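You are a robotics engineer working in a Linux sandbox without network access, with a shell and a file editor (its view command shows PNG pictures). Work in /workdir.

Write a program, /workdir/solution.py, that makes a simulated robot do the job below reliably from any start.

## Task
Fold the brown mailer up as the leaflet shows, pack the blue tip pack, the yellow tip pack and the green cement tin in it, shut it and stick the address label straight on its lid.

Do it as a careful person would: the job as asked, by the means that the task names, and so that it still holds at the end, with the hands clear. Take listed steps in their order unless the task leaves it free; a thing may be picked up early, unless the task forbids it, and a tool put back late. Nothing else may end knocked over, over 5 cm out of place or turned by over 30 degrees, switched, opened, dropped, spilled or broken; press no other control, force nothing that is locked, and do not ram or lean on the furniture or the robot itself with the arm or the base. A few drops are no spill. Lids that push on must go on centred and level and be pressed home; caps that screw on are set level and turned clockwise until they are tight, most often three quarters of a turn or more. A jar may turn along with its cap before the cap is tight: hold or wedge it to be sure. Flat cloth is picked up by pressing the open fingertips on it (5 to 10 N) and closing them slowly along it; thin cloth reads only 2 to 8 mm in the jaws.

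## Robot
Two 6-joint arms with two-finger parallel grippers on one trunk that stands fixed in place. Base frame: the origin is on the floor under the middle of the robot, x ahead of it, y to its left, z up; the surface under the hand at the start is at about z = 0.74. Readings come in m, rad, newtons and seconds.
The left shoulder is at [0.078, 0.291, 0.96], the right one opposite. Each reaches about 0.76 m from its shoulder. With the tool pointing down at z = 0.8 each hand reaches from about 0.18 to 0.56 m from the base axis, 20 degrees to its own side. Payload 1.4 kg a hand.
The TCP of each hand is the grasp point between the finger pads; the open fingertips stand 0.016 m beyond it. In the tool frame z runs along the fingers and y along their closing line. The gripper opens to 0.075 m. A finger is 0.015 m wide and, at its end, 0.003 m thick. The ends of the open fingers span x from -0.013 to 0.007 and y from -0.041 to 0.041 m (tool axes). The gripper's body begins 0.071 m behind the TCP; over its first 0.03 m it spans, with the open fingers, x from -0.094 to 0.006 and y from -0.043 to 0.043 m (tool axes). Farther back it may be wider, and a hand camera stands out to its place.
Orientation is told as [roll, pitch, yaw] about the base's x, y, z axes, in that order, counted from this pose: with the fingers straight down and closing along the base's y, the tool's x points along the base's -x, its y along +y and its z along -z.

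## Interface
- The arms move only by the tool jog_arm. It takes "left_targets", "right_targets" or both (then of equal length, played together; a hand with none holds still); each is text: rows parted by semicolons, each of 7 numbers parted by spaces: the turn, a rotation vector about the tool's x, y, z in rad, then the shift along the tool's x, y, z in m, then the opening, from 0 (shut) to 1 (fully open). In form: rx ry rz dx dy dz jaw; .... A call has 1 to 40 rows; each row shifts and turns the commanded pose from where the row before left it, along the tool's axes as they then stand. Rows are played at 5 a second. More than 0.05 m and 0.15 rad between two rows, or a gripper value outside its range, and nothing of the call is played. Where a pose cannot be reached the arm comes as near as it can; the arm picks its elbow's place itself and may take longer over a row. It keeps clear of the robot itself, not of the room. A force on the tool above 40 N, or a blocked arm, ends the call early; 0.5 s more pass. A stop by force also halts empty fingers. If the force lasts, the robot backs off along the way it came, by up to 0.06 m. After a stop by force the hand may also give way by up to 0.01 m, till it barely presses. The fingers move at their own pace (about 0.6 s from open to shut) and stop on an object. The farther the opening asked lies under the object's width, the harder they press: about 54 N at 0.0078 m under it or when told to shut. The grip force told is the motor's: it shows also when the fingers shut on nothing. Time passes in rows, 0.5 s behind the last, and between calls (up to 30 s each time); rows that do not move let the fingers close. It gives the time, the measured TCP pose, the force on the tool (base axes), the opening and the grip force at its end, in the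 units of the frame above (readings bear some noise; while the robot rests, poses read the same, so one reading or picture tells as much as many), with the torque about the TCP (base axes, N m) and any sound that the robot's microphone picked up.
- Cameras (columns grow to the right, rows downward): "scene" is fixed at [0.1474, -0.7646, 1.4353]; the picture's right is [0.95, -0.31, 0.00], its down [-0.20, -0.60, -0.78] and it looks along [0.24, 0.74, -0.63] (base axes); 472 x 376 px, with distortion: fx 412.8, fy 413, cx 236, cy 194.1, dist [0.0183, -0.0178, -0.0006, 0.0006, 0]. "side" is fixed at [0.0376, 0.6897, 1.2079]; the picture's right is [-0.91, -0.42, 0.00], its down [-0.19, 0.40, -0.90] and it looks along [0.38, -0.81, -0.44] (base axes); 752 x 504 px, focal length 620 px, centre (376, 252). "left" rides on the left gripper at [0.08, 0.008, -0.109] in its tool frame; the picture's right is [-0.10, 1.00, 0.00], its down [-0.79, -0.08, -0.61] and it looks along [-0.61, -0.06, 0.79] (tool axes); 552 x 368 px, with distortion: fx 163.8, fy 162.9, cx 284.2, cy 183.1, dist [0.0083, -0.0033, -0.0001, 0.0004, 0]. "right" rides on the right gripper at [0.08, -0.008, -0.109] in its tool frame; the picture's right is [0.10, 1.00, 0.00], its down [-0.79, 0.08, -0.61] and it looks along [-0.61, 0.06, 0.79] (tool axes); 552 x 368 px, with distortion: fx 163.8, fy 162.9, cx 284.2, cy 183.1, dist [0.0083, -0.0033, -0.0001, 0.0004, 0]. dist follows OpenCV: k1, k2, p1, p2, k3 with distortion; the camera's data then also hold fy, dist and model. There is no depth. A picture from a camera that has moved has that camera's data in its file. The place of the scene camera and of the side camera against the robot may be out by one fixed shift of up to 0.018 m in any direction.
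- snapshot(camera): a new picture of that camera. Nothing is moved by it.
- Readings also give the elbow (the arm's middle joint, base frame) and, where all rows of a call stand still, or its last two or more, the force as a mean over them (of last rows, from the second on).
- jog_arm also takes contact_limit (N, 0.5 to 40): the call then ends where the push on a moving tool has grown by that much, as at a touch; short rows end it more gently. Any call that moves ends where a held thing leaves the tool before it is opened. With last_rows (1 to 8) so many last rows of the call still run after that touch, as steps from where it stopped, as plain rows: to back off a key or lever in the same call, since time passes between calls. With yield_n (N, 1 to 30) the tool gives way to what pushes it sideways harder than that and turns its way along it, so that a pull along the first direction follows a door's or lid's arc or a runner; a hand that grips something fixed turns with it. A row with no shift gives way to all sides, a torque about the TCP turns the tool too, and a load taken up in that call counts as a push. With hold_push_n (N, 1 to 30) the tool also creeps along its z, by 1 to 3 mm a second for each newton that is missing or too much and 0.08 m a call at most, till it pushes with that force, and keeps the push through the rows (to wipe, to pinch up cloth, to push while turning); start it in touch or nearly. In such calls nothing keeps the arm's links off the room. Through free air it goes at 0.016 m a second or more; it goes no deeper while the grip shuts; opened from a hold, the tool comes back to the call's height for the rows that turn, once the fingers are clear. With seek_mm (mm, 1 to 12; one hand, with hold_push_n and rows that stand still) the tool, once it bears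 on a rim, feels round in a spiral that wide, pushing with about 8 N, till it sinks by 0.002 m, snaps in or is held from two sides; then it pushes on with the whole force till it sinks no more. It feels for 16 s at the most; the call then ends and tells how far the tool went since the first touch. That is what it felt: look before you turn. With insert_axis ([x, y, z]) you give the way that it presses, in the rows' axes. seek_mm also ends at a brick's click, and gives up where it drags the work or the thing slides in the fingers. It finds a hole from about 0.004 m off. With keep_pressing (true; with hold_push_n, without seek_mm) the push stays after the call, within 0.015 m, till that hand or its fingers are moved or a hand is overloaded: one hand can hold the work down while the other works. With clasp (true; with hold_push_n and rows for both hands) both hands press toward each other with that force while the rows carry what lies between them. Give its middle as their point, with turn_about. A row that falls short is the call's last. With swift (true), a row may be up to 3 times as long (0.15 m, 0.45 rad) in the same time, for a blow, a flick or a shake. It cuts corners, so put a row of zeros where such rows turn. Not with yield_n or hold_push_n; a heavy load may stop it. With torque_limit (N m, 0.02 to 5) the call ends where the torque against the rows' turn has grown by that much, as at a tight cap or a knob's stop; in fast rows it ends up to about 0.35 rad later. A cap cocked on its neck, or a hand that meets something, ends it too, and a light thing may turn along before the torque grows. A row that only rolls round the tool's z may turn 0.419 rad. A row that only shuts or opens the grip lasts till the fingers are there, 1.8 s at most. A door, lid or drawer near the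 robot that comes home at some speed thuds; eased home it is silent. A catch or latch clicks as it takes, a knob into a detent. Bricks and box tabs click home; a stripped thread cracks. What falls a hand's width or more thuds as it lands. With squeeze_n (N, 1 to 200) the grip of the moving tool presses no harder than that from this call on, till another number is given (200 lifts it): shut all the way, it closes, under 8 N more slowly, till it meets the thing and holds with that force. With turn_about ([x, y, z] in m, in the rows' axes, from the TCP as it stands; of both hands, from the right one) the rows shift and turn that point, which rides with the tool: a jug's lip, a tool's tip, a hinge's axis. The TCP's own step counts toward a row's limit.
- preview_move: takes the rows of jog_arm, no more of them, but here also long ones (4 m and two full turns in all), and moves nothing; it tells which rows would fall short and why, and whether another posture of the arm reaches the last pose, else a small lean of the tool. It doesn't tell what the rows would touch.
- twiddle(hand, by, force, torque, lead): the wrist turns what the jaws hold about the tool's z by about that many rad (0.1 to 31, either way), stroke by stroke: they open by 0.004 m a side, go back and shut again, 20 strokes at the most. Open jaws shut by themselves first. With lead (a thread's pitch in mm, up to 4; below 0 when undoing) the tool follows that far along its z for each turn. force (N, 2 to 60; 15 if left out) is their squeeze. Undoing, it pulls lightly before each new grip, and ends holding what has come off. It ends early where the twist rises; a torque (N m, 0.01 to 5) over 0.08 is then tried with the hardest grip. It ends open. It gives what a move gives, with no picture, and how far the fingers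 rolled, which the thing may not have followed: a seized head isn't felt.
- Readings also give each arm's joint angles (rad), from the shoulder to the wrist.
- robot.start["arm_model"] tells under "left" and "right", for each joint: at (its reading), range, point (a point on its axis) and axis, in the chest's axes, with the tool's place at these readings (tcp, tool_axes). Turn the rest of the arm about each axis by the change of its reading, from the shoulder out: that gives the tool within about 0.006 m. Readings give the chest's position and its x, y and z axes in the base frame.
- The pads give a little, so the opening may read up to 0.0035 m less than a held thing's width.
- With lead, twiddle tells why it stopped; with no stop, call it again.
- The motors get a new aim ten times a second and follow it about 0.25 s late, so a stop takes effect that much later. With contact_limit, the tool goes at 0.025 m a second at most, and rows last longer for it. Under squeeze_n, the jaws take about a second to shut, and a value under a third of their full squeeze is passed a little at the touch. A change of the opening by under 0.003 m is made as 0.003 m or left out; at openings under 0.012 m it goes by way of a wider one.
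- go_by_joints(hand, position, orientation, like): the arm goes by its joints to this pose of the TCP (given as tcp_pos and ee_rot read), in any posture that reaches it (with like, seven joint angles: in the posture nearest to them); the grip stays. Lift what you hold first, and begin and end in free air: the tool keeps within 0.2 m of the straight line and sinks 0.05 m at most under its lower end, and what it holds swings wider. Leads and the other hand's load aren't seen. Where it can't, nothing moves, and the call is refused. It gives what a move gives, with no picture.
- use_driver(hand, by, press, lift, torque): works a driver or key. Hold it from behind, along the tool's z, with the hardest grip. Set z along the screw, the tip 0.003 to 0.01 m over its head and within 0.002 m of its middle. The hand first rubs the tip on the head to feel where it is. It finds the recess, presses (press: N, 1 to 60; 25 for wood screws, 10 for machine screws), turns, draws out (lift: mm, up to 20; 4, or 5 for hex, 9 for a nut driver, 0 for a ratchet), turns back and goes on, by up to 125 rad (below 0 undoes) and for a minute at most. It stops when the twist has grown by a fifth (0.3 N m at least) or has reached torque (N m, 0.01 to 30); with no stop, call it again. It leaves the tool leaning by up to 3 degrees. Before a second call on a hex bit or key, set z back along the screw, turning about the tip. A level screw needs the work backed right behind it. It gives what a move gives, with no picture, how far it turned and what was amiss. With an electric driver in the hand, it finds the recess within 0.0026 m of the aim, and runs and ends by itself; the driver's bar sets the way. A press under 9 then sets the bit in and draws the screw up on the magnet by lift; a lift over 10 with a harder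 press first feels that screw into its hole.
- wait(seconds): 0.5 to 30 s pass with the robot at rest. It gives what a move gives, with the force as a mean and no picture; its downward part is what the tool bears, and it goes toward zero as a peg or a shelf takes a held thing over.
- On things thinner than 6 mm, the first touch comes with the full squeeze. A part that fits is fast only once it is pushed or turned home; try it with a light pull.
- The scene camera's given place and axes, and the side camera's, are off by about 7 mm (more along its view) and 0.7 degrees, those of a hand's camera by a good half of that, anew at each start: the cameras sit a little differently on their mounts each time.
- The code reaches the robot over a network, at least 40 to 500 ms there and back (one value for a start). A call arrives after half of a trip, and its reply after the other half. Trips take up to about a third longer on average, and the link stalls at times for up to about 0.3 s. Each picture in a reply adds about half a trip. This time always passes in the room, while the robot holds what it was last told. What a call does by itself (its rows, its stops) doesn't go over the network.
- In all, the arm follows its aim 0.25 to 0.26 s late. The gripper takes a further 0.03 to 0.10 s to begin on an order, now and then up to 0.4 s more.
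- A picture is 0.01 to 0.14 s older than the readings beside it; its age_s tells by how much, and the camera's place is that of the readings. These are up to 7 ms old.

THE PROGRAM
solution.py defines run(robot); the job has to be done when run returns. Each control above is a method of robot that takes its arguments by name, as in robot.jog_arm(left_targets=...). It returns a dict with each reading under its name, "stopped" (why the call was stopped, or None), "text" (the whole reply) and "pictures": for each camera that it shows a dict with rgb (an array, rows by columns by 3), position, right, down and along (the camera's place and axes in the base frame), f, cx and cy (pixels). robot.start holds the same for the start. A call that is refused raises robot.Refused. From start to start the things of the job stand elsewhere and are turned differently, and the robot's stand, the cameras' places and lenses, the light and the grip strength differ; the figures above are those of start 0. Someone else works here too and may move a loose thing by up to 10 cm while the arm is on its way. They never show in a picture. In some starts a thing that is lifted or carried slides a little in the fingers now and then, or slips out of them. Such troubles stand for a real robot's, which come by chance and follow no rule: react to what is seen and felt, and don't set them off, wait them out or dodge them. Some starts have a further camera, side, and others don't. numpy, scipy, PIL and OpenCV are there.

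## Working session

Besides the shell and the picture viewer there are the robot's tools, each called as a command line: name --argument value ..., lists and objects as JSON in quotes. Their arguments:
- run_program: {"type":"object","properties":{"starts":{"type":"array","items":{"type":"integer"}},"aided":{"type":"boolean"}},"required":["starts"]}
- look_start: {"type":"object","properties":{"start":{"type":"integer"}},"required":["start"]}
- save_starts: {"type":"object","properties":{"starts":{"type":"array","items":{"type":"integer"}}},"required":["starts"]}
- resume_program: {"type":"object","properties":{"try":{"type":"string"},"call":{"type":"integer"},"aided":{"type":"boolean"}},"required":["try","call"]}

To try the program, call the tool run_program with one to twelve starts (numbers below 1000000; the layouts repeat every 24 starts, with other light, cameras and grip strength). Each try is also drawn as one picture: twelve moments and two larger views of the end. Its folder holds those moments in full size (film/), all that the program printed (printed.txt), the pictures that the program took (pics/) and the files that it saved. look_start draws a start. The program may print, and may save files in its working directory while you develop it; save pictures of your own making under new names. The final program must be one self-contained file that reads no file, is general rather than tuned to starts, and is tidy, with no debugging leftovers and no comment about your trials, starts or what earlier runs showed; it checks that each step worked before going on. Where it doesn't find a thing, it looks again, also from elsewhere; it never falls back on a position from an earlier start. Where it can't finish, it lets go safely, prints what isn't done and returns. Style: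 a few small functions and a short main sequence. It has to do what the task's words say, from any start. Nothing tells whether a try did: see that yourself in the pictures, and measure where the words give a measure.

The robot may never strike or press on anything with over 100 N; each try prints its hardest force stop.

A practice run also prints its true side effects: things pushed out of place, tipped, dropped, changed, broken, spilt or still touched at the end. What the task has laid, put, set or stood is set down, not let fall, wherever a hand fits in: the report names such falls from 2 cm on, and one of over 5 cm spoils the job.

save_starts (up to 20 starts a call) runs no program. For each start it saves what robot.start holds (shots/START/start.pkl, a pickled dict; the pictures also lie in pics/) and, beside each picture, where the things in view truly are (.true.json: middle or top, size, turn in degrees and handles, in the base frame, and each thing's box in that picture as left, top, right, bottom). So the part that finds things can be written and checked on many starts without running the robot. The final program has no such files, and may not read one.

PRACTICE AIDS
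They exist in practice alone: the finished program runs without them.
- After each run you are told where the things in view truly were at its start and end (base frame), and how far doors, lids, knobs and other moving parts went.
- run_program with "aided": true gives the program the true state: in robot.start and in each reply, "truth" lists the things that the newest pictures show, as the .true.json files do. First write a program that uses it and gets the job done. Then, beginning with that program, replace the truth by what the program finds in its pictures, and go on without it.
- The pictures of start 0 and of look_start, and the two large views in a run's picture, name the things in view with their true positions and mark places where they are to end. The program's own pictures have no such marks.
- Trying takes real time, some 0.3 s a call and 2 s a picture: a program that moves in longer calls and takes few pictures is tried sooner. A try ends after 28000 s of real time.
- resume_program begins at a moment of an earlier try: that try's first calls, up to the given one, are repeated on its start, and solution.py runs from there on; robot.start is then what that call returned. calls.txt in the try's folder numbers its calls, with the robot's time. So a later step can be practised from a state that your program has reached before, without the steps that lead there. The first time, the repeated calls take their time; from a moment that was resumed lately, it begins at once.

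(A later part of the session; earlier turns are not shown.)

```bash
cd /workdir; cat src/h_fold.py
```

```text
# ---------------------------------------------------------------- folding

ON_BASE = [(abs(u) * 2, (u, v)) for u, v in product((-.06, -.03, 0, .03, .06), (-.02, .01, .04))]
ON_BACK = [(abs(u) * 2, (u, .1)) for u in (-.06, -.04, -.02, 0, .02, .04, .06)]
NEAR_FRONT = [(abs(u + .03) * 2, (u, v)) for u, v in product((-.07, -.05, -.03), (-.035, -.015))]
NEAR_BACK = [(abs(u) * 2 + (v < .06) * .05, (u, v)) for u, v in product((-.07, -.05, -.03, 0, .03, .05, .07), (.035, .09))]
AROUND_BACK = [(abs(u) * 2 + .1, (u, v)) for u, v in product((-.06, -.04, .04, .06), (-.01, .15, .19))]
MIDDLE = [(abs(u) * 2 + abs(v) * 3, (u, v)) for u, v in product((-.06, -.03, 0, .03, .06), (0, .02))]


def pad_on(name, angles, along, flip, tilt, angle, lean, depth=0., jaw=.03):
    """The pad of the rear finger behind a flap's free edge, its tip reaching by depth past that edge."""
    hinge, axis, way, up = crease(name, angles, 0)
    out, face = crease(name, angles, angle)[2:]
    leaning = turn(-axis, lean)
    R = leaning @ turn(way, tilt) @ axes(-up, axis * flip)
    corner = TIP - .006 * U * np.sign(np.round(R[:, 0] @ leaning @ up, 3))
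    down = -leaning @ up if face @ leaning @ up > 0 else -out
    edge = hinge + axis * along + out * PANELS[name].reach() - face * CARD / 2
    return Aim(edge + depth * down, R, jaw, point=corner, finger=np.sign(R[:, 1] @ way))


def pads_along(name, angles, alongs, fuss=1):
    """Places along a flap's edge and turns of the hand, with their costs."""
    return [(cost + fuss * abs(tilt) / 300, partial(pad_on, name, dict(angles), along, flip, tilt))
            for (cost, along), flip, tilt in product(alongs, (1, -1), (0, -12, 12, -24, 24, -36, 36))]


def sweeping(pad, angle):
    """A pad on the back of a flap that stands at this angle."""
    aim = pad(angle, np.interp(angle, [15, 60, 120, 165], [25, 20, 5, 3]), .013)
    return aim.by(Z * max(.002 - aim.p[2], 0))


def pinch_on(name, point, inward, flip, slant, angles):
    """Shut fingertips at a point of a panel, given on the flat blank; they point inward, turned by slant."""
    R, t = fold(angles)[name]
    return Aim(R @ [*point, CARD / 2] + t, R @ turn(Z, slant) @ axes(inward, np.cross(Z, inward) * flip))


def swung(grip, angle, weight=6):
    """A grip on a back ear, given for the upright wall, with the wall at this angle; it presses the base down."""
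    aim = grip.turned(PANELS['back'].hinge, U, angle - 90)
    moment = np.interp(angle, [0, 15, 35], [0, .36, .22])
    under = np.array([aim.p[0], PANELS['back'].hinge[1] - moment / weight, aim.p[2]])
    return aim.on(aim.R.T @ (under - aim.tcp)).but(force=-weight * Z)


class Folder(Placer):
    def pry(self, hand, name, alongs, spots, angle):
        """Lifts a flap off the table by the friction of a pad on its edge, until its crease takes a set."""
        def at(pad, a):
            way, face = crease(name, flat, a)[2:]
            return pad(a, 5 - .3 * a, jaw=.045).but(force=(-way + .3 * face * min(1, a / 14)) * push)
        flat, push = {}, 6.5
        pads, out = pads_along(name, flat, alongs, 6), crease(name, flat, 0)[2]
        pad = pads[self.team(hand, [(cost, [at(pad, 0), at(pad, angle)]) for cost, pad in pads],
                             [{name: 0}, {name: angle}], flap(name), spots, 4 * out)][1]
        start = pad(0, 5, jaw=.045)
        self.approach(hand, start.by(out * .01 + Z * .03))
        self.move(**{hand: [start.by(out * .006 + Z * .004), start.by(out * .005, force=-3 * Z)]}, step=.01, push=1.5)
        floor = Z * self.felt(hand).p[2]
        self.trace('floor', hand)
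        ramp = (.004, 1, 1.5), (.002, 2, 1), (0, 3, 1), (0, 3, 10), (0, push, 10)
        self.move(**{hand: [start.by(floor + out * d, force=-inward * out - down * Z) for d, inward, down in ramp]}, push=1.5, brace=True)
        self.trace('seated', hand)
        self.move(**{hand: [at(pad, a).by(floor) for a in steps(0, angle, 3)]}, step=.006, push=1.5, brace=True)
        self.trace('pried', hand)
        end = self.aim(hand).but(force=NONE)
        self.move(**{hand: [end.by(out * .008), end.by(out * .03 + Z * .015)]}, brace=True)
        self.check(flap(name)[-1], .55 * (angle - 11), 9)

    def get_behind(self, hand, at, start, out):
        behind = at(start).by(out * .02)
        self.approach(hand, behind.by(Z * .04))
        self.move(**{hand: [behind, at(start)]}, step=.01)

    def overbend(self, hand, name, alongs, spots, angle):
        """Pushes a flap that stands off the table over onto its neighbour, and lets it come back upright."""
        start, out = self.angles[name], crease(name, self.angles, 0)[2]
        pads, marks = pads_along(name, self.angles, alongs), np.linspace(start, angle, 6)
        at = partial(sweeping, pads[self.team(hand, [(cost, [sweeping(pad, a) for a in marks]) for cost, pad in pads],
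                                              [{name: a} for a in marks], flap(name), spots, 3 * out)][1])
        self.get_behind(hand, at, start, out)
        self.follow(hand, at, steps(start, angle, 14), 14)
        self.trace('over', hand)
        self.move(**{hand: [at(a) for a in steps(angle, angle * .44, 10)]}, brace=True)
        self.move(**{hand: at(angle * .44).by(out * .005 + Z * .04)})
        self.check(name, angle * .51, angle * .4)

    def start_front(self):
        """Gets a fingertip under the raised right front ear, lifts the front wall by the ear's root and sets the ear flat again."""
        def at(pad, a):
            out, face = crease('front', {}, a)[2:]
            return pad(a, np.interp(a, [35, 85], [30, 8]), .008).but(
                force=-out * np.interp(a, [35, 67], [5.5, 0]) + face * np.interp(a, [0, 14, 40], [0, 4, 2.5]))

        def pinched(pad, a):
            hinge, axis = crease(ear, {'front': 85})[:2]
            return pad(85, 5, .015, CARD).on(TIP).by(.011 * U, jaw=0).turned(hinge, axis, a)
        ear, start, pads = 'right front ear', self.angles['front'], pads_along('front', {}, [(0, -.104)], 20)
        options = [(cost, [at(pad, 5), at(pad, 50), pinched(pad, -30)]) for cost, pad in pads]
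        pad = pads[self.team('right', options, [{}, {'front': 50}, {'front': 85}], ['front', ear], NEAR_FRONT, -4 * V)][1]
        if start > 9:
            self.get_behind('right', lambda a: at(pad, a).but(force=NONE), start, -V)
        else:
            entry = pad(0, 30).by([.022, -.002, 0])
            self.approach('right', entry.by(-V * .006 + Z * .033))
            self.move(right=[entry.by(Z * .004), entry.but(force=-2 * Z)], step=.01, push=1)
            self.trace('floor', 'right')
            entry = entry.by(V * .009 + Z * (self.felt('right').p[2] - entry.p[2] + .0005))
            self.move(right=[entry.but(force=2.5 * V), entry.by(-.021 * U, force=[-3, 3.5, 1])], step=.005, push=1, brace=True)
            self.trace('wedged', 'right')
        self.follow('right', partial(at, pad), [max(start, 5)] + [a for a in (12, 22, 35, 50, 67, 85) if a > start + 3], steer=0)
        self.move(right=[pinched(pad, 0).but(jaw=.02, force=2.5 * V), pinched(pad, 0).but(force=2 * V)], step=.006, squeeze=200, brace=True)
        self.grasped('right')
        eased = pinched(pad, -10)
        self.move(right=[eased, pinched(pad, -30), eased, eased.but(jaw=.04), eased.by(Z * .035, jaw=.04)])
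        self.angles[ear] = 0
        self.check('front', 45, 15)

    def stand_front(self):
        ear = 'right front ear'
        self.settle()
        if self.angles['front'] < 9 and self.angles[ear] < 9:
            self.pry('right', ear, [(0, -.012), (.05, 0)], NEAR_FRONT, 42)
        if self.angles['front'] < 9 or self.angles[ear] > 9:
            self.start_front()
        if self.angles['front'] < 60:
            self.overbend('right', 'front', [(abs(u) * 2, u) for u in (-.07, -.05, -.03, .03, .05, .07)], ON_BASE, 148)

    def turn_front_ear(self, hand):
        """Pinches an ear of the standing front wall and turns it in, far past square, so that it stays in."""
        def at(flip, slant, a):
            return pinch_on(ear, (SIDES[hand] * .128, -.111), V, flip, slant, {'front': self.angles['front'] + 5, ear: a})
        ear, far = hand + ' front ear', [(0, (-SIDES[hand] * u, v)) for u, v in ((.06, 0), (.06, .1), (.135, 0))]
        self.settle()
        start, wall = self.angles[ear], {'front': self.angles['front'] + 5}
        ways = list(product((1, -1), range(-30, 31, 10), (max(start, first) for first in (10, 22, 34))))
        options = [((abs(slant) + first) / 200, [at(flip, slant, a) for a in np.linspace(first, 157, 5)]) for flip, slant, first in ways]
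        *way, first = ways[self.team(hand, options, [{**wall, ear: a} for a in np.linspace(start, 157, 5)], [ear, 'front'], far)]
        at = partial(at, *way)
        astride = at(first).but(p=at((start + first) / 2).p, jaw=.045)
        self.approach(hand, astride.by(-astride.R[:, 2] * .04))
        self.move(**{hand: [astride, at(first)]}, step=.01, squeeze=200)
        self.grasped(hand)
        self.move(**{hand: [at(a) for a in steps(first, 157, 10)]})
        self.trace('turned', hand)
        free = at(85).but(jaw=.025)
        self.move(**{hand: [at(a) for a in steps(157, 85, 10)] + [free, free.by(-free.R[:, 2] * .04)]})
        self.check(ear, 82, 60)

    def stand_back_ear(self, hand):
        ear, alongs = hand + ' back ear', [(0, SIDES[hand] * .008)]
        self.settle()
        if self.angles[ear] < 9:
            self.pry(hand, ear, alongs, NEAR_BACK, 50)
        self.overbend(hand, ear, alongs, NEAR_BACK + AROUND_BACK, 176)

    def start_side(self, hand):
        """Raises an inner wall, pushes it upright, pinches it and lifts the outer wall by it."""
        def lifted(pad, a, upright=90):
            hinge = crease(top, {outer: a})[0]
            return pad(upright, 90 - upright, .018, CARD).on(TIP).by(hinge - PANELS[top].hinge, jaw=0)
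        out, (outer, top, inner) = SIDES[hand] * U, flap(hand + ' outer')
        self.settle()
        if self.angles[outer] > 20:
            return
        if self.angles[top] + self.angles[inner] < 9:
            self.pry(hand, top, [(0, 0), (.1, .025), (.1, -.025)], MIDDLE, 55)
        start, pads = self.angles[outer] + self.angles[top] + self.angles[inner], pads_along(top, {}, [(0, 0)], 3)
        options = [(cost, [sweeping(pad, start), lifted(pad, 0), lifted(pad, 88)]) for cost, pad in pads]
        states = [{}, {top: 90, inner: 0}, {outer: 88, top: 2, inner: 0}]
        pad = pads[self.team(hand, options, states, flap(outer), MIDDLE, 3 * out)][1]
        self.get_behind(hand, partial(sweeping, pad), start, out)
        self.follow(hand, partial(sweeping, pad), steps(start, 88, 16))
        self.move(**{hand: [lifted(pad, 5).but(jaw=.015), lifted(pad, 5)]}, step=.01, squeeze=200, brace=True)
        self.grasped(hand)
        self.follow(hand, partial(lifted, pad), steps(5, 88, 14))
        end = lifted(pad, 50, 70)
        self.move(**{hand: [lifted(pad, 70, 80), end, end.but(jaw=.05), end.by(-end.R[:, 2] * .04, jaw=.05)]}, brace=True)
        self.angles.update({top: 4, inner: 19})
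        self.check(outer, 39, 20)

    def raise_back(self, hand, angle):
        """Pinches a standing back ear, takes the back wall over from the other hand and swings it up to an angle."""
        s, ear, start = SIDES[hand], hand + ' back ear', self.angles['back']
        ways, marks = list(product(range(-15, 31, 5), (0, 8, 16, 22))), np.linspace(start, angle, 8)
        grips = [Aim([s * .095, .034, .036], leaning(90 - start + tilt)).turned([s * .095, .0563, 0], s * Z, splay) for tilt, splay in ways]
        options = [((tilt + 2 * splay) / 200, [swung(grip, a) for a in marks]) for grip, (tilt, splay) in zip(grips, ways)]
        choice = self.pick(hand, options, [{'back': a} for a in marks], [ear, 'back'])
        grip, splay = grips[choice], ways[choice][1]
        self.pinch(hand, swung(grip, start))
        if self.goal[OTHER[hand]].force.any():
            self.let_go(OTHER[hand], back=.04, up=.03)
        self.move(**{hand: [swung(grip, a) for a in steps(start, angle, 4)]})
        self.trace('swung', hand)
        self.angles.update({'back': angle, ear: 90 - min(splay, 9)})

    def hold_walls(self):
        """The left hand draws the front wall upright with one fingertip on its ear, and sets the other tip on the back ear."""
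        def edge(wall, point, angle):
            R, t = fold({**self.angles, wall: angle})[f'left {wall} ear']
            return R @ [*point, CARD / 2] + t

        def at(lean, a, share=0., weight=4):
            span = edge('back', (-.122, .1256), 88) - front(88)
            x, y = turn(span, -lean) @ unit(np.cross(span, -Z)), unit(span)
            return Aim(front(a) + share * span, np.c_[x, y, np.cross(x, y)], norm(span) - CARD, -weight * Z,
                       TIP + V * norm(span) * (share - .5))
        self.look('left', 'scene', spans={'front': (55, 90)})
        front, start, leans = partial(edge, 'front', (-.139, -.1168)), self.angles['front'], (0, 6, 12, 18)
        options = [(lean / 100, [at(lean, a) for a in (start, 88)]) for lean in leans]
        roller = Aim([.09, -.034, .077], leaning(30), force=-34 * Z, point=PALM)
        at = partial(at, leans[self.pick('left', options, [{}, {'front': 88}], ['front', 'left front ear', 'left back ear'], roller)])
        self.touch_down('left', at(start), push=2)
        self.trace('on', 'left')
        self.move(left=[at(a).but(force=V * .7 - 4 * Z) for a in steps(start, 88, 3)] + [at(88, .75, 12)], push=3)
        self.trace('both', 'left')
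        self.let_go('right', back=.04, up=.045)
        self.angles.update(back=88, front=88)
        self.look('right', *self.fixed, spans={'front': (60, 95), 'back': (40, 95)})
        if min(self.angles['front'], self.angles['back']) < 81:
            raise Failed('the walls are not held upright')

    def roll(self, hand):
        """Pushes a side flap up and over the ears, squeezes its inner wall against the outer one and presses it home."""
        def state(a):
            outer = min(a - bent, 90)
            top = np.interp(a - outer, [0, 90, 180], [0, 25, 70])
            return dict(zip(parts, (outer, top, a - outer - top)))

        def at(v, tilt, a):
            R, t = fold(state(a))[parts[2]]
            point = R @ [s * np.interp(a, [75, 110], [.234, .226]), v, -np.interp(a, [150, 200], [.003, 0])] + t
            lean = np.interp(a, [60, 110, 190, 245], [35, 25, 20, 0])
            hand_axes = turn(s * V, lean) @ leaning(tilt)
            jaw = (np.interp(a, [170, 195, 260], [.12, .104, .1]) - s * point[0]) / np.cos(rad(lean))
            jaw = np.interp(a, [65, 115], [0, OPEN]) if a < 180 else jaw
            return Aim(point, hand_axes, np.clip(jaw, 0, OPEN), finger=-s * np.sign(hand_axes[0, 1]))

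        def palm(v, tilt):
            return Aim([s * .095, v - .027, .077], leaning(tilt), .012, point=PALM)
        s, parts, ears = SIDES[hand], flap(hand + ' outer'), [hand + ' front ear', hand + ' back ear']
        bent = self.angles[parts[1]] + self.angles[parts[2]]
        start, ways = self.angles[parts[0]] + bent, list(product((-.014, -.007), (26, 29, 32)))
        marks = np.linspace(start, 265, 8)
        options = [(tilt / 100, [at(v, tilt, a) for a in marks] + [palm(v, tilt)]) for v, tilt in ways]
        way = ways[self.pick(hand, options, [state(a) for a in (*marks, 265)], parts + ears)]
        self.get_behind(hand, partial(at, *way), start, s * U)
        self.steady(OTHER[hand])
        self.angles.update(state(150))
        self.follow(hand, partial(at, *way), [a for a in steps(start, 180, 17) if start < 175] + [194, 208, 222, 236, 250], 20)
        self.move(**{hand: self.aim(hand).on(TIP).but(jaw=0, force=NONE)}, squeeze=200)
        self.grasped(hand, .005, .016)
        self.latch(hand, palm(*way).by(U * (self.felt(hand).p[0] - s * .095)))
        self.locked.update(dict.fromkeys(parts + ears + ['front', 'back'], 89.6))
        self.angles.update(self.locked)

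    def latch(self, hand, home):
        """Presses a rolled wall down with the palm while the fingers squeeze it and let it go, till its tabs click."""
        light, firm, clicks = home.but(force=-10 * Z), home.but(force=-36 * Z), self.clicks
        self.move(**{hand: [self.aim(hand).but(jaw=.012), home.by(Z * .008), home.by(Z * .003), light]}, step=.005, push=5)
        for peak in 0, 40, 44, 48:
            self.move(**{hand: [light] + [light.but(jaw=0)] * 5 + [firm.but(jaw=0)] * 2}, push=5, squeeze=7)
            self.trace('press', hand)
            self.move(**{hand: [firm.but(jaw=.015)] * 3})
            if peak and self.clicks == clicks:
                self.shove(hand, peak)
            if self.clicks > clicks:
                return self.move(**{hand: home.but(force=-15 * Z, jaw=0)}, squeeze=30)
        raise Failed(f'the {hand} wall has not clicked home')

    def close_right(self):
        self.settle()
        self.park('right')
        if self.angles['back'] < 30:
            self.raise_back('left', 45)
        self.raise_back('right', 88)
        self.hold_walls()
        self.roll('right')
        self.let_go('left', self.goal['left'].jaw + .004)

    def close_left(self):
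        if not self.holding('right'):
            self.settle()
            self.move(right=self.take_wall('right').but(force=-13 * Z))
        self.look('left', 'scene', spans={'left outer': (20, 70)})
        self.roll('left')
        self.let_go('right', back=.08)
        self.let_go('left', back=.08)
```

```bash
cd /workdir; cat src/i_pack.py src/j_shut.py src/k_label.py src/z_main.py; cat mk.sh st.sh dry.sh
```

```text
# ---------------------------------------------------------------- packing

def filling(name):
    """Spheres that fill an item, about its middle."""
    size = np.array(SIZES[name])
    return np.array([(*np.array([i, j, 0]) * (size / 2 - .009), .011) for i, j in product(np.linspace(-1, 1, 4), (-1, 0, 1))])


class Packer(Folder):
    def grips(self, name):
        """Ways to take an item off the table that fit the hand into the mailer too: the grip and its tilt."""
        centre, yaw = self.place_of(name)
        for heading, tilt in product(range(0, 360, 20) if name == TIN else (yaw - 90, yaw + 90), (22, 26, 30, 34, 38)):
            offset = np.interp(tilt, [20, 40], [-.022, .012]) * (name != TIN)
            yield Aim(centre * [1, 1, 0] + turn(Z, heading) @ V * offset + .007 * Z, leaning(tilt, heading), OPEN), tilt

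    def best_grip(self, name):
        """The index of the best of the grips, or None if there is no room for any."""
        options = [(abs(tilt - 30) / 100, [aim, aim.by(Z * .06)]) for aim, tilt in self.grips(name)]
        with suppress(Failed):
            best = self.rank('left', options, [{}], [name])[0]
            return best.index if best.grade > .3 else None

    def fetch(self, name):
        """Slides an item to where the hand can grip it, beside the mailer."""
        item, beside = self.things[name], laid_at([self.state[POSE]], np.linspace([-.13, -.08, 0], [-.13, .08, 0], 9))
        for goal in self.refuges(name, beside, np.array([.39, self.state[POSE][1] + .22, TABLE]), True)[:40]:
            self.things[name] = item.moved(*goal[:2], 0)
            choice, self.things[name] = self.best_grip(name), item
            if choice is not None:
                return self.shift(name, goal, True)
        raise Failed(f'there is no room to fetch the {name}')

    def pick_up(self, name):
        """Takes an item off the table; if it is out of reach, it is slid closer first."""
        self.locate(name)
        if self.best_grip(name) is None:
            self.fetch(name)
        choice = self.best_grip(name)
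        if choice is None:
            raise Failed(f'there is no room to grip the {name}')
        self.approach('left', list(self.grips(name))[choice][0].by(Z * .05), look=False)
        yaw = self.things[name].yaw
        self.sight('left', name)
        self.things[name] = self.things[name]._replace(yaw=yaw + (self.things[name].yaw - yaw + 90) % 180 - 90)
        (grip, self.tilt), width = list(self.grips(name))[choice], SIZES[name][1]
        self.move(left=[grip.by(Z * .04), grip.by(Z * .01), grip] + [grip.but(jaw=width - .012)] * 4, step=.012, squeeze=12)
        self.grasped('left', width - .005, width + .003)
        (centre, yaw), load = self.place_of(name), filling(name)
        load[:, :3] = (load[:, :3] @ turn(Z, yaw).T + centre - grip.tcp) @ grip.R
        self.arms['left'].load, self.loads['left'] = load, Load(self.goal['left'], width - .005, width + .003)
        del self.things[name]
        self.move(left=self.aim('left').by(Z * .04))

    def pack(self, name, u, floor):
        """Takes an item off the table and sets it down in the mailer."""
        if not self.carries('left'):
            if self.attempt and self.inside(name):
                return
            self.settle()
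            self.park('right')
            self.pick_up(name)
        width = SIZES[name][1]
        down = Aim([u, np.interp(self.tilt, [20, 40], [-.019, .015]), floor + .007], leaning(self.tilt), width - .012)
        above = down.but(p=[*down.p[:2], .105])
        self.approach('left', above.but(p=[-.2, down.p[1] - .03, .105]))
        self.grasped('left', width - .005, width + .003)
        self.move(left=[above.by(-V * .012), above.but(p=[*down.p[:2], .088])], step=.03)
        self.look('left')
        self.move(left=[down.by(Z * .006), down.but(force=-2 * Z)], step=.008)
        self.trace('down', 'left')
        self.unload('left')
        free = down.but(jaw=width + .007)
        self.move(left=[down, free, free, above.but(jaw=free.jaw)], step=.015)
        if not self.inside(name):
            raise Failed(f'the {name} is not in the mailer')

    def inside(self, name):
        """Looks into the mailer from above, and tells whether an item's colour shows there."""
        view, (R, t) = self.watch('left', np.array([0, -.005, .02]), Z), self.pose
        mouth = np.linspace(-.085, .085, 120)[:, None, None] * U + np.linspace(-.052, .052, 74)[:, None] * V + Z * .02
        area = np.nansum(sample(view.strength(name), view.project(mouth @ R.T + t)) > .4) * 2
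        self.trace('inside', name, area, [np.nansum(sample(view.strength(n), view.project(mouth @ R.T + t)) > .4) * 2 for n in ITEMS])
        return area > 100

    def pack_all(self):
        """Two items go side by side on the floor, the third on top of them."""
        along, waiting = self.pose[0][:, 0], list(ITEMS)
        self.home = self.state[POSE] - along * self.state[POSE][1] / along[1]
        for u, floor in (.034, CARD), (-.034, CARD), (0, .021):
            waiting.sort(key=lambda name: (self.best_grip(name) is None, self.things[name].centre[0]))
            self.persist(partial(self.pack, waiting.pop(0), u, floor), tries=5)


# ---------------------------------------------------------------- shutting

class Shutter(Packer):
    def hold_tuck(self, hand):
        """Pinches the tuck flap from the side and presses the mailer down by it. Gives the aims that turn the flap."""
        def at(slant, a):
            aim = pinch_on('tuck', (s * .057, .272), -s * U, -s, s * slant, {**self.angles, 'tuck': a})
            return aim.on(TIP - .018 * aim.R.T @ crease('tuck', self.angles, a)[2]).but(force=V * a / 60 - 8 * Z)
        s, start, slants = SIDES[hand], self.angles['tuck'], range(20, 71, 10)
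        marks, beside = np.linspace(start, 84 if hand == 'right' else start, 4), s * .05 * U
        options = [(abs(slant - 45) / 300, [at(slant, start).by(beside)] + [at(slant, a) for a in marks]) for slant in slants]
        at = partial(at, slants[self.pick(hand, options, [{'tuck': a} for a in (start, *marks)], ['tuck'])])
        self.pinch(hand, at(start), way=beside)
        self.move(**{hand: at(start)})
        return at

    def bend_wing(self, hand, angle=165):
        """Sweeps a wing forward and over, so that it stays square to the lid."""
        def at(pad, a):
            return pad(a, np.interp(a, [0, 60], [60, 38]), .015)
        name = hand + ' wing'
        start, (out, up) = self.angles[name], crease(name, self.angles, 0)[2:]
        pads, marks = pads_along(name, self.angles, [(0, SIDES[hand] * -.008)]), np.linspace(start, angle, 6)
        at = partial(at, pads[self.pick(hand, [(cost, [at(pad, a) for a in marks]) for cost, pad in pads],
                                        [{name: a} for a in marks], [name, 'lid'])][1])
        behind = at(start).by(-crease(name, self.angles)[3] * .008)
        self.approach(hand, behind.by(out * .045))
        self.move(**{hand: [behind, at(start)]}, step=.012)
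        self.follow(hand, at, steps(start, angle, 22), 12)
        self.trace('over', hand)
        self.move(**{hand: [at(a) for a in steps(angle, 85, 10)] + [at(85).by(out * .008 + up * .04)]})
        self.check(name, 86, 70)

    def bend_right_wing(self):
        self.home = MIDWAY
        self.settle(.01)
        self.park('right')
        self.look('left', 'scene', spans={'lid': (-5, 20)})
        self.hold_tuck('left')
        self.bend_wing('right')
        self.let_go('left')

    def turn_tuck(self):
        """The right hand holds the tuck flap while the left wing is bent, then turns it forward and keeps it so."""
        at = self.hold_tuck('right')
        if self.angles['left wing'] < 70:
            self.bend_wing('left')
        self.move(right=[at(a) for a in steps(self.angles['tuck'], 84, 8)])
        self.trace('turned', 'right')
        self.angles['lid'] += 6
        self.check('tuck', 78, 58, lid=(-5, 25))

    def corner(self, lid, tuck):
        """Where the near fingertip bears on the tuck flap, the lid's front corner, and where the far tip bears on the lid."""
        crest, _, way, inside = crease('tuck', {**self.angles, 'lid': lid}, tuck)
        along, under = crease('lid', self.angles, lid)[2:]
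        return crest + way * .035 - inside * CARD / 2, crest - under * CARD / 2, crest - along * .027 - under * CARD / 2

    def forked(self, u, swing, lid, tuck, play=.008):
        """The near fingertip on the tuck flap, and the far finger behind the lid."""
        near, *behind = self.corner(lid, tuck)
        R = turn(U, max(lid, 22)) @ turn(V, swing) @ axes(-Z, U * np.sign(u))
        far = np.sign(R[1, 1])
        span = ((behind - near) @ R[:, 1] * far).max() + play
        return Aim(near + u * U, R, span, -Z * np.interp(tuck, [50, 100], [0, 5]), finger=-far)

    def shut_lid(self):
        """Folds the tuck flap in between two fingers, and swings the lid down until the flap is behind the front wall."""
        self.settle()
        self.park('right')
        if self.angles['tuck'] < 60:
            self.turn_tuck()
        lid, tuck = self.angles['lid'], self.angles['tuck']
        leant, held = max(lid, 4), max(lid, 22)
        marks = [(lid, tuck), (leant, 90), (leant, 120), (held, 140, 0), (68, 140, 0)]
        ways = list(product((-.02, -.04, -.055), (0, -12, -24, -36)))
        options = [(abs(swing) / 200, [self.forked(u, swing, *m) for m in marks]) for u, swing in ways]
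        aside = self.aim('right').by(U * .15 * self.goal['right'].force.any())
        way = ways[self.pick('left', options, [{'lid': m[0], 'tuck': m[1]} for m in marks], ['lid', 'tuck'], aside)]
        at = partial(self.forked, *way)
        self.approach('left', at(lid, tuck, .014).by(turn(U, lid) @ [0, .004, .03]))
        self.move(left=[at(lid, tuck, .014).by(Z * .006, force=NONE), at(lid, tuck, .012).but(force=-2 * Z)], step=.008)
        self.trace('landed', 'left')
        if self.goal['right'].force.any():
            self.let_go('right', .014, .08)
            self.park('right')
        self.follow('left', partial(at, leant), steps(tuck, 120, 22))
        self.move(left=[at(max(lid, 12), 130, .004), at(held, 140, 0)], step=.01, squeeze=200)
        self.angles.update(lid=held, tuck=140)
        self.trace('sandwich', 'left')
        hinge, grip = crease('lid', self.angles)[0], self.felt('left')
        self.move(left=[grip.turned(hinge, U, a - held).but(force=-Z * np.interp(a, [26, 45], [6, 3])) for a in steps(held, 68, 6)], step=.01)
        self.trace('swung', 'left')
        self.press_lid(way[0], turn(U, -22) @ at(0, 0).R)
        self.angles.update(lid=90, tuck=89)
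        self.look('left', *self.fixed, spans={'lid': (30, 92)})
        if self.angles['lid'] < 85:
            raise Failed('the lid has not stayed shut')
        self.locked.update(dict.fromkeys(flap('lid'), 90))

    def press_lid(self, u, upright):
        """Lets the tuck flap spring against the front wall, and pushes the lid home with the far finger."""
        def at(lid, tilt, jaw, force=4):
            return Aim(self.corner(lid, 0)[2] + u * U, turn(U, tilt) @ upright, jaw, -force * Z, finger=np.sign(upright[1, 1]))

        def easing(tuck):
            near, _, far = self.corner(68, tuck)
            return at(68, deg(np.arctan2((far - near)[2], (far - near)[1])), norm(far - near) if tuck > 120 else .036)
        self.move(left=[easing(a) for a in (138, 125, 110)] + [at(68, 14, .038)], step=.01)
        self.trace('upright', 'left')
        self.move(left=at(68, 14, .07))
        self.trace('opened', 'left')
        self.move(left=[at(a, 14, .07, 5) for a in steps(68, 90, 4)], step=.004)
        self.move(left=[at(90, 14, .07, 15)] * 2, push=3)
        self.trace('closed', 'left')
        self.leave('left')


# ---------------------------------------------------------------- the label

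BITE, LIP, LABEL_AT = .012, .03, .02
LAYING = {1: MIDWAY, -1: np.array([.44, -.02, -42])}


def slanting(yaw, pitch, flip):
    """Tool axes with one finger above the other, pointing ahead and down; flip tells the camera's side."""
    return turn(Z, yaw) @ turn(U, -pitch) @ axes(V, U * flip)


def laid(flip, pitch, slope, slip=NONE):
    """The pinch when the label's far edge is in its place on the lid and its body slopes up from there."""
    def rise(a):
        return Z * np.sin(rad(a)) - V * np.cos(rad(a))
    length = SIZES[LABEL][1]
    far = [LABEL_AT, length / 2 - .001 - slope / 8000, LID + .0005]
    return Aim(far + (length - LIP) * rise(slope) + (LIP - BITE) * rise(pitch), slanting(0, pitch, flip) @ turn(V, -slip[2]),
               point=TIP + [slip[0], 0, slip[1]])


def hanging(hand, slip):
    """The corners of the label's body in a hand. It has slipped along the tool's x and z, is spun in the jaws, and droops."""
    R = hand.R @ turn(V, slip[2])
    fold_ = hand.tcp + hand.R @ (TIP + [slip[0], 0, slip[1]]) + R[:, 2] * (LIP - BITE)
    way = R[:, 2] * np.cos(rad(slip[3])) - R[:, 1] * np.sign(R[2, 1]) * np.sin(rad(slip[3]))
    return np.array([fold_ + R[:, 0] * side * SIZES[LABEL][0] / 2 + way * far for side in (-1, 1) for far in (0, SIZES[LABEL][1] - LIP)])


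class Labeller(Shutter):
    def lifting(self, flip, pitch, lift):
        """The lower finger under the label's free end, which it has lifted by an angle."""
        centre, yaw = self.place_of(LABEL)
        R, way = slanting(yaw, pitch, flip), turn(Z, yaw) @ V
        edge = centre - way * (SIZES[LABEL][1] / 2 - LIP + LIP * np.cos(rad(lift))) + Z * LIP * np.sin(rad(lift))
        return Aim(edge, R, np.interp(pitch, [25, 60], [.028, .05]), point=TIP - BITE * Z, finger=-np.sign(R[:, 1] @ (Z + way)))

    def below(self, flip, pitch, back=0.):
        aim = self.lifting(flip, pitch, 0)
        return aim.by(-Z * np.interp(pitch, [25, 80], [.008, .003]) - back * np.cos(rad(pitch)) ** .5 * unit(aim.R[:, 2] * [1, 1, 0]))

    def best_lift(self, flips):
        """The side for the camera and the pitch with which the hand gets at the label best."""
        ways = list(product(flips, range(25, 85, 5)))
        options = [(pitch / 100 + (flip < 0) * .15, [self.below(flip, pitch, .025), self.below(flip, pitch),
                                                     self.lifting(flip, pitch, pitch).but(jaw=0)]) for flip, pitch in ways]
        best = self.rank('right', options, [{}], [LABEL, 'feeder'])[0]
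        self.trace('pair', best, best)
        self.trace('lift', *ways[best.index])
        return ways[best.index]

    def present_lid(self):
        """Turns the mailer so that the hand can lay the label on it the way it has to take it."""
        self.park(*HANDS)
        self.locate(LABEL)
        self.flip = self.best_lift(LAYING)[0]
        self.home = LAYING[self.flip]
        self.settle(.015)

    def take_label(self):
        """Lifts the label's free end with the lower finger, pinches it and peels the label off."""
        self.park(*HANDS)
        self.locate(LABEL)
        way = flip, pitch = self.best_lift([self.flip])
        self.approach('right', self.below(*way, .025).by(Z * .04), look=False)
        self.sight('right', LABEL)
        self.move(right=[self.below(*way, .025), self.below(*way)], step=.01)
        self.move(right=[self.lifting(*way, a) for a in steps(0, .6 * pitch, 8)], step=.004)
        held = self.lifting(*way, .7 * pitch).but(jaw=0)
        self.move(right=[held] * 4, squeeze=20)
        self.loads['right'] = Load(self.goal['right'], -1, .003)
        self.move(right=held.by(unit(held.R[:, 2] * [1, 1, 0]) * .024 + Z * .09), step=.008)

    def label_slip(self):
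        """Looks how the label hangs in the hand."""
        (R, t), hand, guess = self.pose, self.felt('right').moved(*self.pose), [0, 0, 0, 14]
        corners = (hanging(hand, guess) - t) @ R
        normal = unit(np.cross(corners[1] - corners[0], corners[2] - corners[0]))
        views = [self.watch('left', corners.mean(0), normal * np.sign(normal[2])), *map(self.view, self.fixed)]
        seeds = [matched(LABEL, views, partial(hanging, hand), [0, 0, spin, 14], [1, 1, 600, 600], .005) for spin in (-12, 0, 12)]
        slip = max(seeds, key=lambda found: found[1])[0]
        for width in .0025, .0015:
            slip, score = matched(LABEL, views, partial(hanging, hand), slip, [1, 1, 600, 600], width)
        self.trace('slip', slip * [1e3, 1e3, 1, 1], score)
        if score < 300:
            self.unload('right')
            raise Failed('the label is not in the hand')
        return slip

    def stick_label(self):
        """Lays the label on the lid, pins it there with the other hand and draws the fingers off it."""
        if not self.carries('right'):
            self.take_label()
        self.look('left', *self.fixed)
        pitches, stands = (22, 26, 30, 35, 40, 45), self.stands('left', [(0, (LABEL_AT, v)) for v in (.03, .042)], height=LID)
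        pins = [(cost, [aim.but(force=-14 * Z)] * 2 + [aim.by(Z * .07 - U * .12, force=NONE)]) for cost, (aim,) in stands]
        ways = [partial(laid, self.flip, pitch) for pitch in pitches]
        options = [(pitch / 100, [at(0), at(0).by(-V * .04), at(40)]) for pitch, at in zip(pitches, ways)]
        choice, pin = self.pair(self.rank('right', options, [{}], ['lid', 'front', 'tuck']), self.rank('left', pins, [{}], ['lid'], keep=100))
        self.approach('right', ways[choice](40).by(Z * .03))
        at = partial(ways[choice], slip=self.label_slip())
        self.approach('left', pins[pin][1][2], look=False)
        self.move(right=[at(a) for a in steps(40, -1, 5)], step=.005)
        self.trace('laid', 'right')
        self.unload('right')
        self.touch_down('left', pins[pin][1][0], look=False)
        free = at(-1).on(TIP, -np.sign(at(0).R[2, 1])).but(jaw=.012)
        self.move(right=[free, free, free.by(-V * .045)], step=.004)
        self.move(right=free.by(-V * .045 + Z * .05))
        self.leave('left')

    def press_label(self):
        """Presses the label on, row by row."""
        rows = [Aim([LABEL_AT, v, LID], leaning(25, -25 if self.flip > 0 else -45), .04, -7 * Z, HEEL) for v in np.linspace(.047, -.047, 8)]
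        self.park('right')
        self.approach('left', rows[0].by(Z * .03))
        self.move(left=[aim for row in rows for aim in (row.by(Z * .004, force=NONE), row.but(force=NONE), row, row,
                                                        row.by(Z * .007, force=NONE))], push=4)
        self.move(left=self.aim('left').by(Z * .04))


# ---------------------------------------------------------------- the job

def fold_up(bot):
    bot.persist(bot.calibrate)
    bot.persist(bot.survey)
    bot.persist(bot.lay_out)
    bot.persist(bot.stand_front, 'front', 'right front ear', tries=6)
    for hand in 'right', 'left':
        bot.persist(partial(bot.turn_front_ear, hand), hand + ' front ear')
    for hand in 'left', 'right':
        bot.persist(partial(bot.stand_back_ear, hand), hand + ' back ear')
    for hand in 'right', 'left':
        bot.persist(partial(bot.start_side, hand), hand + ' outer', hand + ' inner')
    bot.persist(partial(bot.lay_out, 8))
    bot.persist(bot.close_right, 'back', 'front', *flap('right outer'))
    bot.persist(bot.close_left, *flap('left outer'))


def shut(bot):
    bot.persist(bot.bend_right_wing, 'right wing')
    bot.persist(bot.shut_lid, 'lid', 'tuck', 'left wing')


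def label(bot):
    bot.persist(bot.present_lid)
    bot.persist(bot.stick_label)
    bot.persist(bot.press_label)


def run(robot):
    bot = Labeller(robot)
    job = [('fold the mailer', fold_up), ('pack it', Packer.pack_all), ('shut it', shut), ('label it', label)]
    try:
        while job:
            job[0][1](bot)
            job.pop(0)
    except (Failed, robot.Refused) as trouble:
        print(f'Not done, as {trouble}:', ', '.join(name for name, _ in job))
    bot.put_back()
#!/bin/bash
# mk.sh 'develop args'  -> dev solution.py
cd /workdir; cat src/[a-z]_*.py tools/dev.py > solution.py; echo "run=develop($1)" >> solution.py; python3 -m py_compile solution.py
#!/bin/bash
# st.sh run start stage [lines] : log of one stage
awk -v s=$3 '/^==/{on=($2==s)} on' /workdir/runs/$1_start$2/log.txt | head -n ${4:-40} | cut -c1-190
#!/bin/bash
export OMP_NUM_THREADS=1 OPENBLAS_NUM_THREADS=1; cd /workdir; timeout 575 python3 tools/dry.py "$1" ${2:-0} 2>&1 | awk '!s[$0]++' | cut -c1-600 | head -40
```

```bash
cd /workdir; cat tools/dev.py; cat tools/sum.py; cat tools/vw.py tools/rv.py; sed -n 1,40p src/d_see.py; nproc; ls runs | tail -20
```

```text
import os, pickle, re, time
np.set_printoptions(precision=2,suppress=True,linewidth=200)
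def mm(v): return '['+' '.join('%d'%x for x in np.round(np.array(v)*1e3))+']'
def pname(n):
    n=n[13:]
    return {'front wall':'front','back wall':'back'}.get(n) or n.replace(' wall top',' top').replace(' wall','').replace('lid wing','wing').replace('tuck flap','tuck').replace('lid tuck','tuck')
def short(n): return ''.join(w[0] for w in n.split()) if ' ' in n else n[:2].upper()
def notes(r): return ' // '.join(l for l in r['text'].split('\n') if l and not l.startswith(('t:','left_','right_','chest','left joints','right joints','stops so far')))
LOG=[None]
def say(*a):
    if LOG[0] is None: LOG[0]=open('log.txt','a',buffering=1)
    print(*a,file=LOG[0])
class Count:
    def __init__(s,r,n): s.r=r; s.n=n; s.start=r.start; s.Refused=r.Refused; s.truth=s.old={}
    def __getattr__(s,name):
        def f(**k):
            s.n+=1; r=getattr(s.r,name)(**k)
            if name=='snapshot':
                s.truth.update({t['name']:t for t in r.get('truth',[])})
                os.makedirs('views',exist_ok=True); pic=r['pictures'][k['camera']]
                pickle.dump((k['camera'],{**s.bot.last,**r,'pictures':{k['camera']:{**pic,'rgb':cv2.imencode('.png',pic['rgb'])[1]}}},s.bot.dump()),open('views/%03d.pkl'%s.n,'wb'))
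            else:
                s.old=s.truth or s.old; s.truth={}
                if notes(r): say('  NOTE',s.n,notes(r)[:160])
            return r
        return f
class Done(Exception): pass
class Dev(Labeller):
    first=last=ck=None; off=np.zeros(3); n_edges=0; shown={}; stage=0; dry=False
    def __init__(s,robot):
        start=robot.start; s.robot=Count(robot,0); s.robot.bot=s; s.skip=0
        if s.ck:
            d=pickle.load(open(s.ck,'rb')); d=d[2] if type(d) is tuple else d; s.robot.start={**start,'arm_model':d['am'],'pictures':dict.fromkeys(d['fixed']),'chest position':d['chest']}
        Labeller.__init__(s,s.robot); s.am=s.robot.start['arm_model']; s.chest=s.robot.start['chest position']
        if s.ck: s.restore(d); s.skip=s.stage+1; s.stage=0
    def dump(s):
        d={k:v for k,v in vars(s).items() if k not in('robot','arms','goal','things','last','skip','loads','watching')}
        return deepcopy(dict(d,goal={h:vars(g) for h,g in s.goal.items()},things={n:tuple(b) for n,b in s.things.items()},load=s.arms['left'].load,n=s.robot.n))
    def restore(s,d):
        d=deepcopy(d); s.state[:]=d.pop('state'); s.robot.n=d.pop('n'); s.arms['left'].load=d.pop('load'); s.goal={h:Aim(**g) for h,g in d.pop('goal').items()}; s.things={n:Block(*b) for n,b in d.pop('things').items()}; vars(s).update(d); s.command={h:(*c[:2],s.goal[h].jaw) for h,c in s.command.items()}
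    def persist(s,step,*a,**k):
        s.stage+=1
        if s.stage<s.skip: return
        name=getattr(step,'__name__',None) or step.func.__name__+' '+str(step.args[0])
        say('==',s.stage,name,'call',s.robot.n,'t',s.last['t'])
        def logged():
            try: return step()
            except Failed as e: say('  FAILED',s.robot.n,e); raise
        Labeller.persist(s,logged,*a,**{**k,**({'tries':s.tries} if s.tries else {})})
        if not s.dry: pickle.dump(s.dump(),open('ck%d.pkl'%s.stage,'wb'))
        if s.stage==s.stop: raise Done
    def pack_all(s):
        if s.skip<=14: return Labeller.pack_all(s)
        for u,floor in (.034, CARD), (-.034, CARD), (0, .021):
            waiting=sorted([n for n in ITEMS if n in s.things] or ITEMS,key=lambda n:n in s.things and s.stage+1>=s.skip and (s.best_grip(n) is None,s.things[n].centre[0]))
            s.persist(partial(s.pack,waiting[0],u,floor),tries=5)
    def glance(s,kind):
        if not s.peek or s.fine and s.stage not in s.fine: return ''
        s.robot.truth={}; os.makedirs('peek',exist_ok=True)
        for c in s.fixed[::-1][:s.peek]:
            s.robot.n+=1; r=s.robot.r.snapshot(camera=c); p=r['pictures'][c]; s.robot.truth.update({t['name']:t for t in r.get('truth',[])})
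            v=View(c,p,s.state[SLOTS[c]]); x,y=v.project(s.pose[1]+Z*.08).astype(int); k=int(.19*v.f/norm(v.position-s.pose[1]))
            cv2.imwrite('peek/%03d_%s.png'%(s.robot.n,kind),cv2.resize(cv2.getRectSubPix(p['rgb'][...,::-1].copy(),(2*k,2*k),(int(x),int(y))),(360,360),interpolation=cv2.INTER_CUBIC))
        T=s.robot.truth; m=T.get('brown mailer'); A={pname(n):t['now'] for n,t in T.items() if 'now' in t}
        return '| '+(m and '%s %.0f tilt%g '%(mm(m['centre']),m['yaw'],m['tilt']) or '')+' '.join('%s%.0f'%(short(n),a) for n,a in A.items() if n not in s.locked and abs(a)>2.5)
    def tell(s,h):
        f=s.felt(h); return '%s %s d%s F%s w%.1f'%(h[0],mm(f.p),mm(f.p-s.aim(h).p),mm(f.force/1e3),s.width(h)*1e3)
    def follow(s,hand,at,marks,*a,**k):
        try: Labeller.follow(s,hand,at,marks,*a,**k)
        finally: say('  follow',round(marks[-1]),s.tell(hand),s.glance('follow'))
    def trace(s,kind,*a):
        T=s.robot.old if kind=='look' and len(a[0])>8 else s.robot.truth
        if kind=='count': s.n_edges=a[0]
        elif kind=='step':
            if s.stage in s.fine: say('   step',round(a[1]),s.tell(a[0]),s.tell(OTHER[a[0]]),s.glance('step'))
        elif kind=='travel':
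            if a[2].max()>.7 or a[3][:,3:5].min()<0: say('  travel',a[0][0],'%.1f'%a[2].max(),'qtscogl'[a[2].argmax()],*(mm(x[3:5]) for x in (a[3][0],a[3].min(0),a[3][-1])))
        elif kind=='pair':
            gap=min(gap_between(a[0].true,a[1].true).min(),gap_between(a[0].told,a[1].told).min()) if a[0] is not a[1] else .099
            say('  pair',a[0].index,a[1].index,'%.2f'%a[0].margins[0],mm(a[0].margins[1:]),'%.2f'%a[1].margins[0],mm(a[1].margins[1:]),mm([gap]))
        elif kind=='look':
            m=T.get('brown mailer'); A={pname(n):t['now'] for n,t in T.items() if 'now' in t}; e=''
            if m:
                d=s.state[POSE]-[*m['centre'][:2],m['yaw']]
                if len(a[0])>8: s.off=d; say('  offsets',*(deg(s.arms[h].error[:6]).round(1) for h in HANDS),d)
                d=d-s.off; e='err%s %.1f'%(mm(d[:2]),d[2])+(' TILT %g'%m['tilt'] if m['tilt'] else '')
            say('  look',s.robot.n,''.join(v.name[0] if v.name!='side' else 'S' for v in a[0][:5]),'q%.2f n%d'%(a[1],s.n_edges),mm(s.state[48:50]),'%.1f'%s.state[50],e,
                ' '.join('%s%.0f'%(short(n),s.angles[n])+('(%.0f)'%A[n] if n in A else '') for n in CREASES if n not in s.locked and (abs(s.angles[n]-s.shown.get(n,0))>2.5 or abs(A.get(n,s.angles[n])-s.angles[n])>3.5 and n[-3:] not in('top','ner'))))
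            s.shown={n:s.angles[n] if abs(s.angles[n]-s.shown.get(n,0))>2.5 else s.shown.get(n,0) for n in CREASES}
        elif kind=='found':
            b,t=s.things[a[0]],T.get(a[0]); say('  found',short(a[0]),'%.2f'%s.score,mm(b.centre[:2]),'%.0f'%b.yaw,*(['err',mm((b.centre-t['centre'])[:2]-s.off[:2]),'%.1f'%((b.yaw-t['yaw']-s.off[2]+90)%180-90)] if t else []))
        elif kind=='spot': s.score=a[1]
        elif kind=='plan': say('  plan',*('%.3f,%.3f,%.0f'%tuple(p) for p in a[0]),*map(short,a[1]))
        elif isinstance(a[0],str) and a[0] in HANDS: say('  '+kind,s.robot.n,s.tell(a[0]),s.glance(kind))
        else: say('  '+kind,*a)
Dev.stop=0
Dev.tries=Dev.peek=0; Dev.fine=()
def develop(source=None,stage=0,stop=0,tries=0,peek=0,fine=(),view=0,todo=''):
    Dev.tries,Dev.peek,Dev.fine=tries,peek,fine
    def run(robot):
        start=os.getcwd().split('start')[-1]; Dev.stop=stop; Dev.ck=source and f'/workdir/runs/{source}_start{start}/ck{stage}.pkl'
        if view: Dev.ck=f'/workdir/runs/{source}_start{start}/views/{view:03d}.pkl'
        bot=Dev(robot)
        try:
            if todo: bot.attempt=0; exec(todo,globals(),{'b':bot}); raise Done
            fold_up(bot); bot.pack_all(); shut(bot); label(bot); bot.back_off(); say('DONE',bot.last['t'])
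            for c in bot.fixed: bot.view(c)
        except Done: say('STOP',bot.robot.n)
        except Failed as e: print('FAILED at stage',bot.stage,e); say('GAVE UP')
    return run
import sys,glob,re
for f in sorted(glob.glob(f'/workdir/runs/{sys.argv[1]}_start*/log.txt'),key=lambda f:int(f.split('start')[1].split('/')[0])):
    out=[];st='';q=[]
    for l in open(f):
        w=l.split()
        if w[0]=='==': st=w[1]
        elif w[0] in('FAILED','DONE','GAVE','STOP'): out.append('@'+st+' '+' '.join(w).replace('FAILED ','F').replace('a move was cut short: ','')[:70])
        elif w[0]=='NOTE' and 'click' not in l and 'left the tool' not in l: out.append('@'+st+' N'+' '.join(w[1:])[:110])
        elif w[0]=='look' and float(w[3][1:])<.6: q.append(st)
    print(f.split('/')[-2],'; '.join(out),('| low q at '+','.join(dict.fromkeys(q))) if q else '')
import sys,pickle,cv2,numpy as np,glob
# vw.py cols size RUN:START:call[,call..] ... -> v/m.png (fixed cameras are cropped about the mailer)
cols,S=int(sys.argv[1]),int(sys.argv[2]); ims=[]
for a in sys.argv[3:]:
    run,st,calls=a.split(':')
    for c in calls.split(','):
        cam,r,d=pickle.load(open(f'/workdir/runs/{run}_start{st}/views/{int(c):03d}.pkl','rb')); p=r['pictures'][cam]; im=cv2.imdecode(p['rgb'],1)[...,::-1].copy()
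        if cam in('scene','side'):
            q=np.array([*d['state'][48:50],.81])-p['position']; z=q@p['along']; k=int(.21*p['f']/z)
            im=cv2.getRectSubPix(im,(2*k,int(1.6*k)),(int(p['cx']+p['f']*(q@p['right'])/z),int(p['cy']+p['f']*(q@p['down'])/z)))
        else: im=im[:,46:506]
        im=cv2.resize(im,(S,S*4//5),interpolation=cv2.INTER_CUBIC); cv2.putText(im,f'{st}:{c} {cam}',(3,12),0,.4,(0,0,255)); ims.append(im)
ims+=[ims[0]*0]*(-len(ims)%cols)
cv2.imwrite('/workdir/v/m.png',np.vstack([np.hstack(ims[i:i+cols]) for i in range(0,len(ims),cols)]))
import sys,pickle,glob,json,time,os,io
for f in sorted(glob.glob('/workdir/src/[a-z]_*.py'))+['/workdir/tools/dev.py']: exec(compile(open(f).read(),f,'exec'))
src=open('/workdir/tools/load.py').read(); exec(src[src.index('def draw'):])
LOG[0]=sys.stdout
class Replay:
    Refused=KeyError
    def __init__(s,run,st,n): s.dir=f'/workdir/runs/{run}_start{st}/views/'; s.n=n-1; s.truth=s.old={}
    def snapshot(s,camera):
        while True:
            s.n+=1; cam,r,d=pickle.load(open(s.dir+'%03d.pkl'%s.n,'rb'))
            if cam==camera: break
        p=r['pictures'][cam]; s.truth.update({t['name']:t for t in r.get('truth',[])}); return {'pictures':{cam:{**p,'rgb':cv2.imdecode(p['rgb'],1)}}}
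def at(run,st,n):
    cam,r,d=pickle.load(open(f'/workdir/runs/{run}_start{st}/views/{n:03d}.pkl','rb'))
    class R: start={**r,'arm_model':d['am'],'pictures':dict.fromkeys(d['fixed']),'chest position':d['chest']}; Refused=KeyError
    b=Dev(R); b.restore(d); b.robot=Replay(run,st,n); b.last=r; return b
# ---------------------------------------------------------------- pictures

CREASES = list(PANELS)[1:]
FINGER_RIM = np.array([(.005, .0584, -.041), (.005, .0539, -.031), (.005, .0494, -.021), (.005, .0454, -.011), (.005, .0436, 0),
                       (.005, .0422, .008), (.005, .0409, .016), (.005, .0379, .016), (-.007, .0379, .016),
                       (-.0135, .0379, .008), (-.0205, .0379, 0), (-.0297, .0379, -.011)])


def flap(name):
    """A panel and all that hang on it."""
    return [name] + [part for child, panel in PANELS.items() if panel.parent == name for part in flap(child)]


def rim_samples():
    """Points along the edges of all panels: the panel, the point, the outward normal, and whether the edge is a cut one."""
    found = []
    for k, panel in enumerate(PANELS.values()):
        for a, b, normal in zip(panel.outline, np.roll(panel.outline, -1, 0), panel.normals):
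            count = int((norm(b - a) - .004) / .005)
            for point in a + np.outer((np.arange(count) + 1) / (count + 1), b - a):
                cut = all(other.beside(point + normal * .001) > 0 for other in PANELS.values())
                notch = abs(point[0]) < .014 and point[1] < -.12
                tab = abs(point[0]) > .249 and .017 < abs(point[1]) < .042
                if not notch:
                    found.append((k, point + tab * normal * .002, normal, cut))
    return [np.array(column) for column in zip(*found)]


RIM_PANEL, RIM_POINT, RIM_NORMAL, RIM_CUT = rim_samples()
MOVED_BY = np.array([[name in flap(hinge) for hinge in CREASES] for name in PANELS])


class Solid:
    """The mailer's panels as they stand in the room."""

    def __init__(self, pose, angles):
        frames = fold(angles).values()
        self.turns = pose[0] @ np.array([R for R, _ in frames])
        self.shifts = np.array([t for _, t in frames]) @ pose[0].T + pose[1]

2
094_start11
095_start11
096_start11
097_start11
098_start11
099_start24
099_start25
099_start26
099_start27
099_start28
099_start31
100_start25
101_start24
101_start25
101_start26
101_start27
101_start31
101_start33
101_start36
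101_start40
```

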